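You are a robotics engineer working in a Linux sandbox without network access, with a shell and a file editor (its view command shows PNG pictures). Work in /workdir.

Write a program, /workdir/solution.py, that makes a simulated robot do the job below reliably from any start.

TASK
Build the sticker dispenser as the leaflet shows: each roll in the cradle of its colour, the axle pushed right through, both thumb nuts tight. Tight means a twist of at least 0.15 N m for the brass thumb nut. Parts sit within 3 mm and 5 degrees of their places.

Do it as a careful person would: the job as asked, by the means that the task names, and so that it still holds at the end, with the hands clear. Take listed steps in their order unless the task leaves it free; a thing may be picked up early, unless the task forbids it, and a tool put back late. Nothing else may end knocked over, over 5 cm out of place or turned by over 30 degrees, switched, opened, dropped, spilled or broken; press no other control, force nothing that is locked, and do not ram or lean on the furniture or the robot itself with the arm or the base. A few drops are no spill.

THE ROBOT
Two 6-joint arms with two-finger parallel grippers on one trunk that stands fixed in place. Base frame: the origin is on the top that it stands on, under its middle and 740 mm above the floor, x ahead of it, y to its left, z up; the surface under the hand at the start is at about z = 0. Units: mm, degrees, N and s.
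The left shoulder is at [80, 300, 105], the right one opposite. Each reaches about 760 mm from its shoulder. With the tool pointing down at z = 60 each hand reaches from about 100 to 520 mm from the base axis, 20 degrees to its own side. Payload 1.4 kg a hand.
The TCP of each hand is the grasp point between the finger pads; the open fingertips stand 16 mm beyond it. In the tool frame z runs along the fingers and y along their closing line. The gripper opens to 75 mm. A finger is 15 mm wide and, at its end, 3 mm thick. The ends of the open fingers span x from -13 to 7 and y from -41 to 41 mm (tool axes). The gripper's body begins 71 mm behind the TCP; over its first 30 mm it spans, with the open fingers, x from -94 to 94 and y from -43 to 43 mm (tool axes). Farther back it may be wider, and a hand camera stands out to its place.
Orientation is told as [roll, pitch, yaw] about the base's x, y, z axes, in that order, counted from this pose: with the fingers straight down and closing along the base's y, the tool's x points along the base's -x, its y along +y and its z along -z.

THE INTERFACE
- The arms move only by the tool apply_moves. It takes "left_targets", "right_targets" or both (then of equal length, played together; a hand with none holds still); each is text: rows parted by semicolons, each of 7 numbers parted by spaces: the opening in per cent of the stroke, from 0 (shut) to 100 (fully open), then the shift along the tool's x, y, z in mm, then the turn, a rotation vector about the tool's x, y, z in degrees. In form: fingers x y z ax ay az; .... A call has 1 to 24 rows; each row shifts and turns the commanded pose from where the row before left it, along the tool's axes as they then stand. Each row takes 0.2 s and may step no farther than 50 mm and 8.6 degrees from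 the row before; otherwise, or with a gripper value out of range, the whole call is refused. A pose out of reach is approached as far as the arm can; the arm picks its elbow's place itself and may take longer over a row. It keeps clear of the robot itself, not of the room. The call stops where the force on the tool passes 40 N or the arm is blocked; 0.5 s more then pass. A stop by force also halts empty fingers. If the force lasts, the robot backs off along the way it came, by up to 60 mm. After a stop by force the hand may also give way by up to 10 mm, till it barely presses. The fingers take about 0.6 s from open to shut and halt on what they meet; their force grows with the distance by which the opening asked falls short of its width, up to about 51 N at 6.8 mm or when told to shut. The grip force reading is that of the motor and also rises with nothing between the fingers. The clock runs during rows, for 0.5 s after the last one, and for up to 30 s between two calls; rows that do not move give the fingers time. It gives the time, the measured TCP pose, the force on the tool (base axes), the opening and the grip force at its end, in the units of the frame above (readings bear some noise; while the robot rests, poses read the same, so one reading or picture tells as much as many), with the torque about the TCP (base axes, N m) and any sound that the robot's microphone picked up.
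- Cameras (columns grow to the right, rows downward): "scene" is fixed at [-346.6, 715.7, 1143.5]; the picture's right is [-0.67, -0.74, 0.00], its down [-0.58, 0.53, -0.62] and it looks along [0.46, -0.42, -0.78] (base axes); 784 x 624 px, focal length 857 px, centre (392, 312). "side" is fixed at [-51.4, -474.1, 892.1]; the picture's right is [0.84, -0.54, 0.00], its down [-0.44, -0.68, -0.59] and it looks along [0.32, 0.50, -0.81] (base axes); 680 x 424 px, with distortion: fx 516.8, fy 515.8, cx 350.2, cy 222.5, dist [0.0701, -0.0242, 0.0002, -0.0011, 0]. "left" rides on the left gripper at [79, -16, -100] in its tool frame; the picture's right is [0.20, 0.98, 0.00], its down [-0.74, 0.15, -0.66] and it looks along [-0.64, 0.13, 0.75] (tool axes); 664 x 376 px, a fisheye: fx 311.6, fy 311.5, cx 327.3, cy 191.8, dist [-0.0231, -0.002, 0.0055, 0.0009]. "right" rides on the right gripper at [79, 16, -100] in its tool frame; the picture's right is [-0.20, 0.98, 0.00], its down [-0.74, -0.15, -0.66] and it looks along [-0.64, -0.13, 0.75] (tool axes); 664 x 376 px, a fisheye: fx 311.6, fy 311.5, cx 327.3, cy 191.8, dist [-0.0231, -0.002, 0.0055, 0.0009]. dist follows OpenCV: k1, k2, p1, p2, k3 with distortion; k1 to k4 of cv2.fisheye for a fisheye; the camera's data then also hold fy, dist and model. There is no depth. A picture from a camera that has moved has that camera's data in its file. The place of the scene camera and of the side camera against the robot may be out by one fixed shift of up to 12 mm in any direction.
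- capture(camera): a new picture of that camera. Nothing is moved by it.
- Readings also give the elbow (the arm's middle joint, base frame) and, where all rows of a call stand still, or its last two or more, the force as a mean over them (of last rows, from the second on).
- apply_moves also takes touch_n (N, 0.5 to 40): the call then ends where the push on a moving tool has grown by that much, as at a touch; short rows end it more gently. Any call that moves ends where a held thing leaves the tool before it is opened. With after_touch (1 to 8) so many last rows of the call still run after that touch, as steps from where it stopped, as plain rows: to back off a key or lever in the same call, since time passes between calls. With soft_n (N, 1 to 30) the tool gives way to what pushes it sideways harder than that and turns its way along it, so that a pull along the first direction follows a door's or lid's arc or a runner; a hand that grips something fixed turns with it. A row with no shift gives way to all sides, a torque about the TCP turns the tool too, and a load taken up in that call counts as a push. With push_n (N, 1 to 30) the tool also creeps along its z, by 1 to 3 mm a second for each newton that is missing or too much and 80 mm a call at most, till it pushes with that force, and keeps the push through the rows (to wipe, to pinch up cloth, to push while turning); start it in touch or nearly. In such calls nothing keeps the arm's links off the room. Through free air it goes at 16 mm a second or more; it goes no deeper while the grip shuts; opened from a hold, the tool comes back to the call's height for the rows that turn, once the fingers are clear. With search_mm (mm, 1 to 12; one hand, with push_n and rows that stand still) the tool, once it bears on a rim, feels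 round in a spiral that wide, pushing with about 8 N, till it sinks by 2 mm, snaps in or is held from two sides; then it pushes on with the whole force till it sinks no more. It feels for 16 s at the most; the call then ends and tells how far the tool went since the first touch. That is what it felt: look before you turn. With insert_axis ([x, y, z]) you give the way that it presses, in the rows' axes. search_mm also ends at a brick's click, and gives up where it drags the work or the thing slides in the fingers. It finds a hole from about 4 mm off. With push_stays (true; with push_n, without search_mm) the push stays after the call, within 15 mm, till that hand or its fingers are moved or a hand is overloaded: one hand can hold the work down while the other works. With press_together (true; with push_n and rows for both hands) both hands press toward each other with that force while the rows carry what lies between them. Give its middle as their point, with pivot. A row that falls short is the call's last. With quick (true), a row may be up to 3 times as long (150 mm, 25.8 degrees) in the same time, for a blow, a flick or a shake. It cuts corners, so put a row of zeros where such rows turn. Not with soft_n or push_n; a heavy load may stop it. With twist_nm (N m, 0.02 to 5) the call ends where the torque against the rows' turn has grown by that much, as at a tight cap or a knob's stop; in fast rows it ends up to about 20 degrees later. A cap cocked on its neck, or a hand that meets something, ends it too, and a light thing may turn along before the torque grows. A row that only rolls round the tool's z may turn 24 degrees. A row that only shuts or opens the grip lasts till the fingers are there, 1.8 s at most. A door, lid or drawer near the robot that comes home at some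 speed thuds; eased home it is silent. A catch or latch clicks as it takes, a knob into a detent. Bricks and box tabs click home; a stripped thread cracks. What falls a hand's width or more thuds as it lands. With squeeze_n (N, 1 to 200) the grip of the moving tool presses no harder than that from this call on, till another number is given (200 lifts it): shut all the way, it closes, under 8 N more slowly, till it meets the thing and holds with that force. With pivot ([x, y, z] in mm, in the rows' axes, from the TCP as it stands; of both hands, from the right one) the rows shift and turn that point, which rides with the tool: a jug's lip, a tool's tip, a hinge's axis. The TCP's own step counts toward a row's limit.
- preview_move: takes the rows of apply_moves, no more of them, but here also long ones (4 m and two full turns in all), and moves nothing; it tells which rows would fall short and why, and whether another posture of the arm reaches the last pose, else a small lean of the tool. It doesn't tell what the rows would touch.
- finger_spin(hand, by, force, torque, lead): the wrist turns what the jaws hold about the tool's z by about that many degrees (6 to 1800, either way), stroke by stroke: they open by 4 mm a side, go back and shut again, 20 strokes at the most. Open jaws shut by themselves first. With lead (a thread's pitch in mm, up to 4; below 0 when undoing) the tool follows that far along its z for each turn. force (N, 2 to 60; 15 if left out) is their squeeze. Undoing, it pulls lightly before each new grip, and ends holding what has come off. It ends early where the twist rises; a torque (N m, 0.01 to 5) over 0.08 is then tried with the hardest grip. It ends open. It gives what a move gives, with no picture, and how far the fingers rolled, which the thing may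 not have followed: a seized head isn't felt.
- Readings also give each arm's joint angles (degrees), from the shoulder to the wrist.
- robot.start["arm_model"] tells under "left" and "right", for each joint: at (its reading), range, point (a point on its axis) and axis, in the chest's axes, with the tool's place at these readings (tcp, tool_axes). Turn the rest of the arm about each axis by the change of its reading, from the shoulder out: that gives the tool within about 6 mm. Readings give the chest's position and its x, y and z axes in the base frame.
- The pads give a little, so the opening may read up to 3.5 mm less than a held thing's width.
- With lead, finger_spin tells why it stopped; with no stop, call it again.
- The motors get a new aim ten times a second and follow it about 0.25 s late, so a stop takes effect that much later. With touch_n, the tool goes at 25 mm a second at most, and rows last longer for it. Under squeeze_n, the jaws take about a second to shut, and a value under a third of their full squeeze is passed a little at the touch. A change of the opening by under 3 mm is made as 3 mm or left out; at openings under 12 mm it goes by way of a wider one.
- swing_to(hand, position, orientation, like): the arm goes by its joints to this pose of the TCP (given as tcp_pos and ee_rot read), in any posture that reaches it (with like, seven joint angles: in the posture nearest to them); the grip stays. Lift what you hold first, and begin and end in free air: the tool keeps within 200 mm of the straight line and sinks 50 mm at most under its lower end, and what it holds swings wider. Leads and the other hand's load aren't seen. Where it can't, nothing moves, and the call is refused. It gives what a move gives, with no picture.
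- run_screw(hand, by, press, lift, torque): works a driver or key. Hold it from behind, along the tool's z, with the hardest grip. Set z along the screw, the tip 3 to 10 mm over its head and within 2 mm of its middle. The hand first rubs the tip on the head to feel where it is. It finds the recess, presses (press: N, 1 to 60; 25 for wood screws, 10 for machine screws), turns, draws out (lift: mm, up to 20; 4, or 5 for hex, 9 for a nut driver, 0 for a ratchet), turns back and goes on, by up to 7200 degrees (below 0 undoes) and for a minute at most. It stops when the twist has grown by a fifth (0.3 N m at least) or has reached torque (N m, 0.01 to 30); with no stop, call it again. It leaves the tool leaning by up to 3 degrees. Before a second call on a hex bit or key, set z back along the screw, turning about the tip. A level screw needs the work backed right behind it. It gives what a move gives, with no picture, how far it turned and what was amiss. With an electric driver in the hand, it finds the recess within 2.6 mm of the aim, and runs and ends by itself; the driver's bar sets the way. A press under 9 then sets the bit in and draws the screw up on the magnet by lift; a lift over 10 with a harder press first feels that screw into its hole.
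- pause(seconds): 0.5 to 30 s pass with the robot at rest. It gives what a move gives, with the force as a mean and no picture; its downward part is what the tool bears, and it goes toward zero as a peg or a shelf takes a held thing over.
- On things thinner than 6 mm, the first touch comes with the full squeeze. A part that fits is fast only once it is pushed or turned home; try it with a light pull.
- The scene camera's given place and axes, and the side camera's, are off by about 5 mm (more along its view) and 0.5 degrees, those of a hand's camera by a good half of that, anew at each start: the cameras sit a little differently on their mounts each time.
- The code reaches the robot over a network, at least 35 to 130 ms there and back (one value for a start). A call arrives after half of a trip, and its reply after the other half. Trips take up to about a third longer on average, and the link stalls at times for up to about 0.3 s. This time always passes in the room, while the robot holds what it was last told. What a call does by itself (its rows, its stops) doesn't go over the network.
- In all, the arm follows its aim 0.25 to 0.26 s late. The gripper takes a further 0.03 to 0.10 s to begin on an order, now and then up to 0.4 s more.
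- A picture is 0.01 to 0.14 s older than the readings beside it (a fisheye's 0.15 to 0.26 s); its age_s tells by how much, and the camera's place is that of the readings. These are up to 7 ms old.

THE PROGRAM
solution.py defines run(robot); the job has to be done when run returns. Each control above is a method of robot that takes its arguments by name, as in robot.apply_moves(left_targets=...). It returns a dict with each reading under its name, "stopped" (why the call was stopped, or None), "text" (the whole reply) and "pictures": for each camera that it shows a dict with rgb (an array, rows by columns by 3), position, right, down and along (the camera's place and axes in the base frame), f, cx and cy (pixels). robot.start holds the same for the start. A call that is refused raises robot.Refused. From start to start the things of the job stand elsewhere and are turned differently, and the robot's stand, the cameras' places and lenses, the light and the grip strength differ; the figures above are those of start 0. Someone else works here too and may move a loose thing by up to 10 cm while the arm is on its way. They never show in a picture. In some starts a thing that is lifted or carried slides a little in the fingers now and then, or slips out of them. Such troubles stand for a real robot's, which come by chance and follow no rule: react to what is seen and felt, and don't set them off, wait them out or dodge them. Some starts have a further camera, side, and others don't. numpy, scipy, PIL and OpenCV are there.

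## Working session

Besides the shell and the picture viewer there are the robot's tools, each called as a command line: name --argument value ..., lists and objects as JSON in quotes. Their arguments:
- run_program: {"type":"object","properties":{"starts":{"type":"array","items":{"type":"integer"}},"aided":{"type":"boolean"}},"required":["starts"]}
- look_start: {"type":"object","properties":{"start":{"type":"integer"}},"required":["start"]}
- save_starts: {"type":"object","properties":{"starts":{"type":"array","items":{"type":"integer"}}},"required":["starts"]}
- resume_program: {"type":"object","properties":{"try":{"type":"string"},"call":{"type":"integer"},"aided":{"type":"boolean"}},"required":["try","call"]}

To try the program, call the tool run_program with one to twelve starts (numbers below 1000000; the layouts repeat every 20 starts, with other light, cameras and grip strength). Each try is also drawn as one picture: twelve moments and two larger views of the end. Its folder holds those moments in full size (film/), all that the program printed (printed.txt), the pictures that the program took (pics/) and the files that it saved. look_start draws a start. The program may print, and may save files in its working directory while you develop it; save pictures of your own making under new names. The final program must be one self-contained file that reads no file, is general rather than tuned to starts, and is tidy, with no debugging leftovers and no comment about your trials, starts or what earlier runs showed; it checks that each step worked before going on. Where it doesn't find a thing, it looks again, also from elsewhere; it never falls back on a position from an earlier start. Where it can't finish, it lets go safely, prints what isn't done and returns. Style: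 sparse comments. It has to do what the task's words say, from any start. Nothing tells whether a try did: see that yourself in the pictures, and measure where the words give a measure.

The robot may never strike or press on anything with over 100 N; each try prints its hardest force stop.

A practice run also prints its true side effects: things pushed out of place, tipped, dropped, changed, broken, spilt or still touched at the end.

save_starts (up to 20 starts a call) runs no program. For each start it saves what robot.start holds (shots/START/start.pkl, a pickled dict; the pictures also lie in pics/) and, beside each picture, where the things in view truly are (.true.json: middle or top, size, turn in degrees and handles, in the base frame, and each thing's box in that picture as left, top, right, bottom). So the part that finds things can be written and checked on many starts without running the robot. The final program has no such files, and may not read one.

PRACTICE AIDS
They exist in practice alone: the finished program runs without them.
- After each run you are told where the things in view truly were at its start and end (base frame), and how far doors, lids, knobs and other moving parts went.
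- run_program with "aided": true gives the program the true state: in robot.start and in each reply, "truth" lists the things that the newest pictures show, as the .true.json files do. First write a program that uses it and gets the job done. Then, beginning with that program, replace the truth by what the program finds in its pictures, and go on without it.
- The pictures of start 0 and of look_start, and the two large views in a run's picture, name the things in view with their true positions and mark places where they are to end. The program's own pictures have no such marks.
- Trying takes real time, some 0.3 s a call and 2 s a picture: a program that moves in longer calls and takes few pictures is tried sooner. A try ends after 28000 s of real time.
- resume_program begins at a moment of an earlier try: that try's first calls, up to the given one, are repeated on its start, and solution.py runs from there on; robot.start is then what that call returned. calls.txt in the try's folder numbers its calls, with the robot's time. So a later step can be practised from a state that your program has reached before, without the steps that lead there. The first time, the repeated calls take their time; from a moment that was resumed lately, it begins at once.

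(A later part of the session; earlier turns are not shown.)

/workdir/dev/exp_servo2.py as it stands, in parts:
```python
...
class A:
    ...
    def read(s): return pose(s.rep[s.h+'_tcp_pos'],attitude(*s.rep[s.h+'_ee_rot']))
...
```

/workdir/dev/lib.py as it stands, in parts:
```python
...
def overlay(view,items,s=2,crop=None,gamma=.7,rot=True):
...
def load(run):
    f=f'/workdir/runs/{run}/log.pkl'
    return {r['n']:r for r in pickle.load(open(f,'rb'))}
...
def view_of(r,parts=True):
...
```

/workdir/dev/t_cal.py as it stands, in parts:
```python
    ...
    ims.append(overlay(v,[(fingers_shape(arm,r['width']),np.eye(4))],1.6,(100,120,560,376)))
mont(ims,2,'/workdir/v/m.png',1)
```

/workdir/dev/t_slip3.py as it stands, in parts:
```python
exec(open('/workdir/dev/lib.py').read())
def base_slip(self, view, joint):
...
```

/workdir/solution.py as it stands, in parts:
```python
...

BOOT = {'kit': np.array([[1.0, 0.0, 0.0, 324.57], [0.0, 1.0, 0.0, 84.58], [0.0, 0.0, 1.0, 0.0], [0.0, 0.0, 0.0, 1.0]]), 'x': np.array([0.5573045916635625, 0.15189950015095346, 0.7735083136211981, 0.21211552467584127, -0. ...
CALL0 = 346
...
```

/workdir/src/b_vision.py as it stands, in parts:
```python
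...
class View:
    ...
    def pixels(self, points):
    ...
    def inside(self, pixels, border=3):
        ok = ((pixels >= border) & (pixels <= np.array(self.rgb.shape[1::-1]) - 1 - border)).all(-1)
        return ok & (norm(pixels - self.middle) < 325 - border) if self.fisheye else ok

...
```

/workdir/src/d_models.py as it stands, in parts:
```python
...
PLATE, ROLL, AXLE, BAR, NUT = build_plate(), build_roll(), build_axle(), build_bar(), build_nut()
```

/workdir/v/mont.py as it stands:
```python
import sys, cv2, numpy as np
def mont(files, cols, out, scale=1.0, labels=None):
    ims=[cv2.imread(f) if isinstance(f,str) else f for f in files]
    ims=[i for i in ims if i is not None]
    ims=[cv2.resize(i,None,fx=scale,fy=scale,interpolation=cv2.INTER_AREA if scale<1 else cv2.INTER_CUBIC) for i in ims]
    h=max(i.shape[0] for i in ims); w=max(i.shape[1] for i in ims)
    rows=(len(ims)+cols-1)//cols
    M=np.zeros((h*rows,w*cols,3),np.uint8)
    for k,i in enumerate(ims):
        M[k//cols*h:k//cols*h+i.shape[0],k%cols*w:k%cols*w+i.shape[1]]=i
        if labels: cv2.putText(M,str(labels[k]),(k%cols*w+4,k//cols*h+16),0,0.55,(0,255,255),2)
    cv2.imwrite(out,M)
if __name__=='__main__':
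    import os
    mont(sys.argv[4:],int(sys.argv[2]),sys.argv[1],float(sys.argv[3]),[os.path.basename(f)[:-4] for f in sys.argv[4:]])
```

```bash
cd /workdir && for f in $(grep -l "slipped out" runs/01[0-9]_*/printed.txt); do echo "== $f"; grep -B3 "slipped out" $f | grep -vE "^--" | cut -c1-130; done | head -70; ls runs | cut -d_ -f1 | uniq -c | tr '\n' ' '
```

```text
== runs/010_start4/printed.txt
    opening 0 -> 54.8 24.6
    line err [-2.1  0.  -2.5 -0.2  0.8  0.1] F [0.0, -0.4, -2.2]
    REPLY stopped in row 5 (right hand): the held thing left the tool; the commanded pose is now the measured one ["right joints a
the green roll slipped out; trying again
== runs/016_start36/printed.txt
    opening 0 -> 55.0 21.4
    line err [-0.6 -0.6 -1.6  0.1  0.4 -0.1] F [-0.1, 0.7, -3.7]
    REPLY stopped in row 3 (right hand): the held thing left the tool; the commanded pose is now the measured one ['stopped in row
Trying again: the orange roll slipped out.
== runs/019_start42/printed.txt
  LOOSEN ('right', 0.064)
[1251] pic 167 right kit 0.53/96 [-3.13 13.2  12.37  3.64 -0.23 -0.38] 
  held thumb nut 2 0.05/2 v1 UNSURE at [ 7.8  8.5 24.   0.5 -3.3  0. ] hold [-0.7  0.  15.4] chg [0. 0. 0.]
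Trying again: the thumb nut 2 slipped out.
== runs/019_start56/printed.txt
    line err [-0.8  0.7  0.1  0.2  0.5  0.2] F [1.2, 2.9, 3.9]
    opening 0 -> 19.2 52.7
    REPLY stopped in row 6 (left hand): the held thing left the tool; the commanded pose is now the measured one ['stopped in row 
Trying again: the peel bar slipped out.
      1 002       1 003       1 004       2 005       2 006       1 007       2 008      12 009       3 010       2 011       1 012       3 013       3 014       3 015      12 016       3 018      12 019       1 020       1 021 
```

```bash
cd /workdir && grep -E "nut" runs/019_start40/printed.txt | head -8 | cut -c1-170; grep -B12 -A12 "not where it was" runs/019_start55/printed.txt | grep -E "nut|PLAN" | cut -c1-170; cat > /tmp/t.py <<'EOF'
exec(open('/workdir/dev/lib.py').read())
ims=[]
for run,ns in (('019_start40',(3,4,5,6,111)),):
    L=load(run)
    for n in ns:
        r=L[n]; v=view_of(r)
        T=[T for nm,k,T in L[111]['items'] if nm=='thumb nut 1'][0]
        u=v.pixels(T[:3,3])
        if v.inside(u):
            ims.append(overlay(v,[(NUT,T)],4,(u[0]-45,u[1]-45,u[0]+45,u[1]+45)))
            cv2.putText(ims[-1],str(n),(5,20),0,.7,(0,255,255),2)
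print(T)
H=max(i.shape[0] for i in ims)
cv2.imwrite('/workdir/v/m.png',np.hstack([np.pad(i,((0,H-i.shape[0]),(0,0),(0,0))) for i in ims]))
EOF
python /tmp/t.py
```

```text
  detect thumb nut 1 0.60 [3, 4, 5, 6] [-151.3 -348.9   18.1] y [-0.3  -0.01  0.95] z [0.95 0.1  0.3 ] 4s
  detect thumb nut 2 0.00 [3, 4, 5, 6] 4s
  detect thumb nut 2 0.84 [5, 6, 7] [-133.2 -256.1   18.2] y [-0.    1.    0.02] z [ 0.   -0.02  1.  ] 1s
  study thumb nut 2 True [-132.77 -255.87   17.11]
PLAN thumb nut 1 right cost 5.1 via [ -55.  -255.    23.2] w 22 z [-0.29 -0.45 -0.84] [ 0.    0.34 -0.94] 1.4s
  refit thumb nut 1 FAILED 0.30 n28
Trying again: the thumb nut 1 is not where it was.
Stopped: the thumb nut 1 could not be put in its place. Not done: thumb nut 1, thumb nut 2.
PLAN thumb nut 1 right cost 7.3 final w 22 z [-0.18  0.02 -0.98] [-0.12  0.12 -0.98] 0.8s
  refit thumb nut 1 FAILED 0.33 n33
Trying again: the thumb nut 1 is not where it was.
  study thumb nut 1 True [-154.97 -257.21    5.75]
PLAN thumb nut 1 right cost 14.6 via [-112. -160.   18.] w 22 z [-0.53  0.03 -0.85] [ 0.35 -0.35 -0.87] 0.5s
  refit thumb nut 1 ok 0.55 n44 [-154.7 -257.1    5.9] off 384.9 mm 2.6 deg
[[   0.31    0.06    0.95 -151.27]
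 [  -0.48    0.87    0.1  -348.87]
 [  -0.82   -0.49    0.3    18.11]
 [   0.      0.      0.      1.  ]]
```

View /workdir/v/m.png

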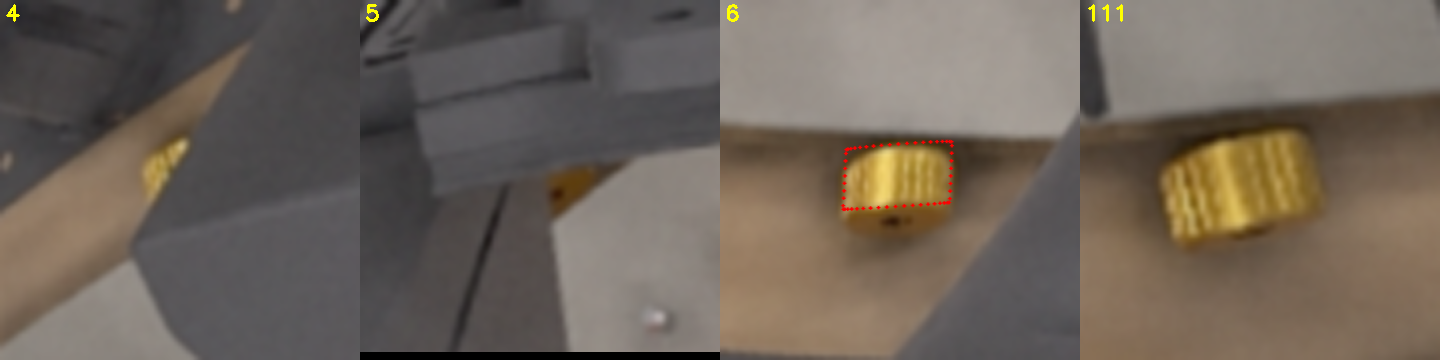

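```bash
cd /workdir && grep -n "PLAN thumb\|Trying\|SLID" runs/019_start42/printed.txt | cut -c1-140; awk 'NR>=585 && NR<=680' runs/019_start42/printed.txt | grep -vE "taken" | cut -c1-150
```

```text
436:PLAN thumb nut 1 right cost 0.1 via [-112.    0.   18.] w 22 z [-0.  0. -1.] [ 0.  0. -1.] 0.3s
458:PLAN thumb nut 1 left cost 0.2 final w 22 z [-0.    0.01 -1.  ] [ 0.  0. -1.] 0.2s
551:PLAN thumb nut 2 right cost 0.2 final w 22 z [-0.01 -0.   -1.  ] [ 0.  0. -1.] 0.2s
594:  BASE SLID (array([-10.3,  -4.4,   0. ,   0. ,   0. ,   5.3]),)
598:Trying again: the thumb nut 2 is not on its stud.
604:PLAN thumb nut 2 right cost 0.1 final w 22 z [-0.03 -0.   -1.  ] [ 0.  0. -1.] 0.1s
687:Trying again: the thumb nut 2 slipped out.
707:  BASE SLID (array([ 5.13, -0.34,  0.  ,  0.  ,  0.  , -6.78]),)
[1059] pic 148 right kit 0.55/178 [ 0.29 -0.52  0.14 -0.08  0.01 -0.08] 
    line err [-0.4 -1.   1.1  0.1 -0.3 -0.1] F [2.4, 0.9, 2.2]
    opening 0 -> 19.6 53.2
WIND right False z 55.9 0.12
    opening 37 -> 36.3 0.1
[1079] pic 149 right kit 0.77/154 [ 0.28 -0.42  0.07 -0.03  0.02 -0.08] 
    opening 0 -> 19.6 53.1
WIND right False z 54.3 0.12
    opening 37 -> 36.3 0.1
  BASE SLID (array([-10.3,  -4.4,   0. ,   0. ,   0. ,   5.3]),)
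[1099] pic 150 right kit 0.55/102 [  0.94 -10.01   0.16  -0.01  -0.02   5.13] 
[1099] pic 150 right kit 0.55/102 [  0.94 -10.01   0.16  -0.01  -0.02   5.13] 
  refit thumb nut 2 FAILED 0.19 n23
Trying again: the thumb nut 2 is not on its stud.
    opening 37 -> 36.3 0.0
    line err [ 0.1  0.1 -1.1 -0.3  0.2  0.1] F [0.1, 0.3, -3.3]
[1110] pic 151 right kit 0.45/195 [-1.63  1.12  0.33  0.11  0.01  0.4 ] 
[1115] pic 152 right kit 0.42/241 [0. 0. 0. 0. 0. 0.] NOT LOCATED
  study thumb nut 2 True [ -62.07 -124.27   54.88]
PLAN thumb nut 2 right cost 0.1 final w 22 z [-0.03 -0.   -1.  ] [ 0.  0. -1.] 0.1s
  [1122] travel right [44. 18. 88. 76.  2. -0.] err [-0.3  0.  -3.4 -0.6  0.4  0. ]
[1122] pic 153 right kit 0.70/464 [-0.42  0.42 -0.32 -0.08 -0.06  0.16] 
  refit thumb nut 2 ok 0.72 n67 [ -62.2 -123.6   55. ] off 11.1 mm 1.3 deg
    line err [-1.  -0.5 -0.8 -0.5  0.1 -0.1] F [2.4, 4.3, 0.5]
    line err [-0.9 -1.1  0.5  0.1 -0.2 -0.1] F [-0.1, 1.3, 1.8]
    opening 0 -> 21.1 25.4
    line err [  1.8   0.1 -13.4  -0.3   0.3  -0.1] F [-4.6, -3.0, -13.6]
  [1133] travel right [49. 17. 93. 70.  1. 25.] err [ -2.6  -7.4 -12.2  -2.4   1.3  -0.6]
[1133] pic 154 right kit 0.78/220 [ 1.04 -0.16 -0.65  0.07  0.05 -0.33] 
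  held thumb nut 2 0.90/46 v1 sure at [-1.7 -7.8 11.6 -1.7  1.2 -0. ] hold [-1.7  0.  11.1] chg [-0.3 -0.2 -0.6]
    line err [-3.1 -6.9 -6.7 -1.9  1.2 -0.4] F [0.6, -1.0, -7.2]
    line err [-2.9 -6.9 -6.6 -1.9  1.1 -0.4] F [1.0, 0.0, -6.0]
    shake [-2.9 -6.9 -6.6 -1.9  1.1 -0.4] -> [-3.4 -6.8 -6.8 -2.1  1.2 -0.1]
    shake [-3.4 -6.8 -6.8 -2.1  1.2 -0.1] -> [-3.3 -6.5 -6.7 -2.1  1.2 -0.1]
    shake [-3.3 -6.5 -6.7 -2.1  1.2 -0.1] -> [-3.5 -6.1 -6.5 -2.   1.2 -0.1]
[1145] pic 155 right kit 0.78/191 [ 0.36 -1.16  0.02 -0.18  0.03 -0.08] 
  held thumb nut 2 0.79/40 v1 sure at [-3.3 -7.5  5.   0.4  0.5 -0. ] hold [-1.9  0.  11.9] chg [-0.3  0.8 -2.6]
    line err [-2.8 -7.1 -6.5 -1.1  1.2 -0.3] F [-5.3, -9.1, -11.3]
    shake [-2.8 -7.1 -6.5 -1.1  1.2 -0.3] -> [-3.2 -6.3 -6.7 -1.9  1.2 -0.2]
    shake [-3.2 -6.3 -6.7 -1.9  1.2 -0.2] -> [-3.7 -5.7 -6.2 -1.7  1.3 -0.2]
    shake [-3.7 -5.7 -6.2 -1.7  1.3 -0.2] -> [-3.7 -5.3 -6.3 -1.6  1.1 -0. ]
[1156] pic 156 right kit 0.78/203 [ 0.13 -1.   -0.11 -0.19  0.05 -0.05] 
  held thumb nut 2 0.68/34 v1 sure at [-4.  -7.   5.2 -0.9  0.9 -0. ] hold [-1.6  0.  12.5] chg [ 0.4  0.6 -1. ]
    line err [-3.3 -5.8 -3.9 -1.2  1.1 -0.1] F [-4.9, -9.3, -12.1]
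    shake [-3.3 -5.8 -3.9 -1.2  1.1 -0.1] -> [-4.  -5.2 -5.2 -1.7  1.5 -0.1]
    shake [-4.  -5.2 -5.2 -1.7  1.5 -0.1] -> [-4.3 -4.9 -5.6 -1.6  1.3  0. ]
    shake [-4.3 -4.9 -5.6 -1.6  1.3  0. ] -> [-4.  -4.8 -5.5 -1.5  1.3 -0.1]
[1167] pic 157 right kit 0.85/205 [-0.48 -0.43 -0.39 -0.11  0.11  0.01] 
  held thumb nut 2 0.72/36 v1 sure at [-4.9 -5.9  6.1 -1.1  1.3 -0. ] hold [-1.3  0.  12.8] chg [ 0.2  0.3 -0.6]
    line err [-3.9 -5.  -3.2 -1.1  1.  -0.1] F [-4.1, -4.9, -11.7]
    shake [-3.9 -5.  -3.2 -1.1  1.  -0.1] -> [-3.9 -4.8 -3.9 -1.3  1.2 -0.1]
    shake [-3.9 -4.8 -3.9 -1.3  1.2 -0.1] -> [-3.3 -5.1 -5.  -1.7  1.4 -0. ]
    shake [-3.3 -5.1 -5.  -1.7  1.4 -0. ] -> [-3.4 -4.9 -5.2 -1.6  1.1 -0.1]
[1178] pic 158 right kit 0.78/208 [ 0.1  -0.27 -0.34 -0.04  0.06 -0.03] 
  held thumb nut 2 0.64/32 v1 sure at [-3.7 -5.7  6.3 -1.1  1.  -0. ] hold [-1.2  0.  13.3] chg [ 0.1  0.4 -0.6]
    line err [-3.5 -5.2  2.7 -1.1  1.  -0.1] F [1.7, 0.7, -2.2]
[1180] pic 159 right kit 0.73/220 [-0.12 -0.22  0.27 -0.03  0.    0.01] 
  held thumb nut 2 0.68/35 v1 sure at [-3.9 -5.7  4.6 -0.7  0.9 -0. ] hold [-1.2  0.  13.4] chg [ 0.   0.1 -0.4]
    shake [-3.6 -5.5  2.7 -0.7  0.9 -0.1] -> [-3.7 -5.1  3.  -1.   0.5  0. ]
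[1183] pic 160 right kit 0.80/206 [ 0.04 -0.26  0.12 -0.02 -0.01 -0.05] 
  held thumb nut 2 0.70/35 v1 sure at [-3.7 -5.7  4.8 -0.7  0.4 -0. ] hold [-1.2  0.  13.5] chg [ 0.   0.1 -0.4]
    line err [ 0.1 -0.6 -3.3 -0.2  0.1 -0.1] F [-4.5, -6.6, -13.2]
    line err [-3.1 -5.  -3.9 -1.1  0.8 -0. ] F [-6.5, -8.9, -11.0]
    line err [-2.8 -5.2 -3.9 -1.1  0.8 -0.1] F [-6.5, -8.9, -13.1]
    shake [-2.8 -5.2 -3.9 -1.1  0.8 -0.1] -> [-2.6 -4.6 -5.5 -1.2  1.  -0. ]
    shake [-2.6 -4.6 -5.5 -1.2  1.  -0. ] -> [-2.8 -4.3 -5.1 -1.4  1.  -0.1]
    shake [-2.8 -4.3 -5.1 -1.4  1.  -0.1] -> [-2.2 -3.8 -5.2 -1.4  1.  -0.1]
[1197] pic 161 right kit 0.83/208 [-0.19 -0.54 -0.23 -0.1   0.09 -0.04] 
  held thumb nut 2 0.68/34 v1 sure at [-2.8 -4.9  6.4 -1.   1.  -0. ] hold [-1.1  0.  14. ] chg [ 0.1  0.5 -0.5]
    line err [-2.2 -4.7 -4.5 -1.1  0.9 -0.1] F [-2.9, -5.8, -12.6]
    shake [-2.2 -4.7 -4.5 -1.1  0.9 -0.1] -> [-2.6 -3.9 -4.9 -1.3  0.9 -0.1]
    shake [-2.6 -3.9 -4.9 -1.3  0.9 -0.1] -> [-2.2 -3.8 -5.2 -1.2  1.   0. ]
    shake [-2.2 -3.8 -5.2 -1.2  1.   0. ] -> [-2.4 -4.  -5.6 -1.2  0.9 -0.1]
[1208] pic 162 right kit 0.72/220 [ 0.06  0.06 -0.16  0.02  0.02 -0.01] 
  held thumb nut 2 0.74/38 v1 sure at [-2.5 -4.4  6.3 -0.7  0.8 -0. ] hold [-1.   0.  14.2] chg [ 0.1  0.2 -0.5]
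    line err [-2.4 -3.9 -3.3 -0.8  0.8 -0.1] F [-4.3, -9.1, -13.0]
    shake [-2.4 -3.9 -3.3 -0.8  0.8 -0.1] -> [-2.7 -3.1 -4.2 -1.2  0.8  0.1]
    shake [-2.7 -3.1 -4.2 -1.2  0.8  0.1] -> [-2.  -3.  -5.2 -1.2  1.   0.1]
    shake [-2.  -3.  -5.2 -1.2  1.   0.1] -> [-1.8 -2.9 -5.3 -1.3  0.9 -0.1]
[1219] pic 163 right kit 0.78/214 [-0.23 -0.08 -0.08  0.01  0.04 -0.07] 
  held thumb nut 2 0.74/38 v1 sure at [-2.3 -3.5  6.6 -0.8  0.8 -0. ] hold [-0.9  0.  14.6] chg [ 0.1  0.4 -0.4]
    line err [-1.7 -2.8 -3.4 -0.8  0.7 -0.1] F [-2.2, -5.1, -13.0]
    shake [-1.7 -2.8 -3.4 -0.8  0.7 -0.1] -> [-2.  -2.4 -4.4 -1.   0.8 -0.1]
    shake [-2.  -2.4 -4.4 -1.   0.8 -0.1] -> [-1.2 -2.4 -4.9 -0.9  0.8 -0. ]
    shake [-1.2 -2.4 -4.9 -0.9  0.8 -0. ] -> [-1.1 -2.  -4.5 -1.2  0.6 -0.1]
[1230] pic 164 right kit 0.84/215 [-0.14 -0.39 -0.23 -0.05  0.09 -0.05] 
  held thumb nut 2 0.67/36 v1 sure at [-1.5 -3.   7.2 -1.2  0.7 -0. ] hold [-0.7  0.  15.1] chg [0.2 0.5 0. ]
    line err [-1.2 -2.6  2.8 -0.9  0.6 -0.1] F [3.0, 2.4, -4.1]
[1232] pic 165 right kit 0.70/201 [-0.29 -0.23  0.25 -0.07  0.    0.02] 
  held thumb nut 2 0.68/36 v1 sure at [-1.7 -3.1  4.7 -0.6  0.5 -0. ] hold [-0.7  0.  15.3] chg [-0.1  0.2 -0.4]
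    shake [-1.5 -2.9  2.7 -0.6  0.5 -0.1] -> [-1.6 -2.8  2.8 -0.8  0.3 -0.1]
[1235] pic 166 right kit 0.73/223 [-0.03  0.01  0.17 -0.01 -0.03  0.02] 
  held thumb nut 2 0.71/38 v1 sure at [-1.7 -3.1  4.7 -0.6  0.2 -0. ] hold [-0.7  0.  15.4] chg [ 0.   0.1 -0.3]
    line err [ 0.   0.  -2.3 -0.1  0.1 -0. ] F [-3.6, -5.7, -12.2]
  [1242] travel right [ 35.  14.  99.  71.   9. -66.] err [  9.5  -5.2 -13.   -3.2  -2.9   0.8]
    REPLY stopped in row 8 (right hand): the held thing left the tool; the commanded pose is now the measured one ['stopped in row 8 (right hand): the
```

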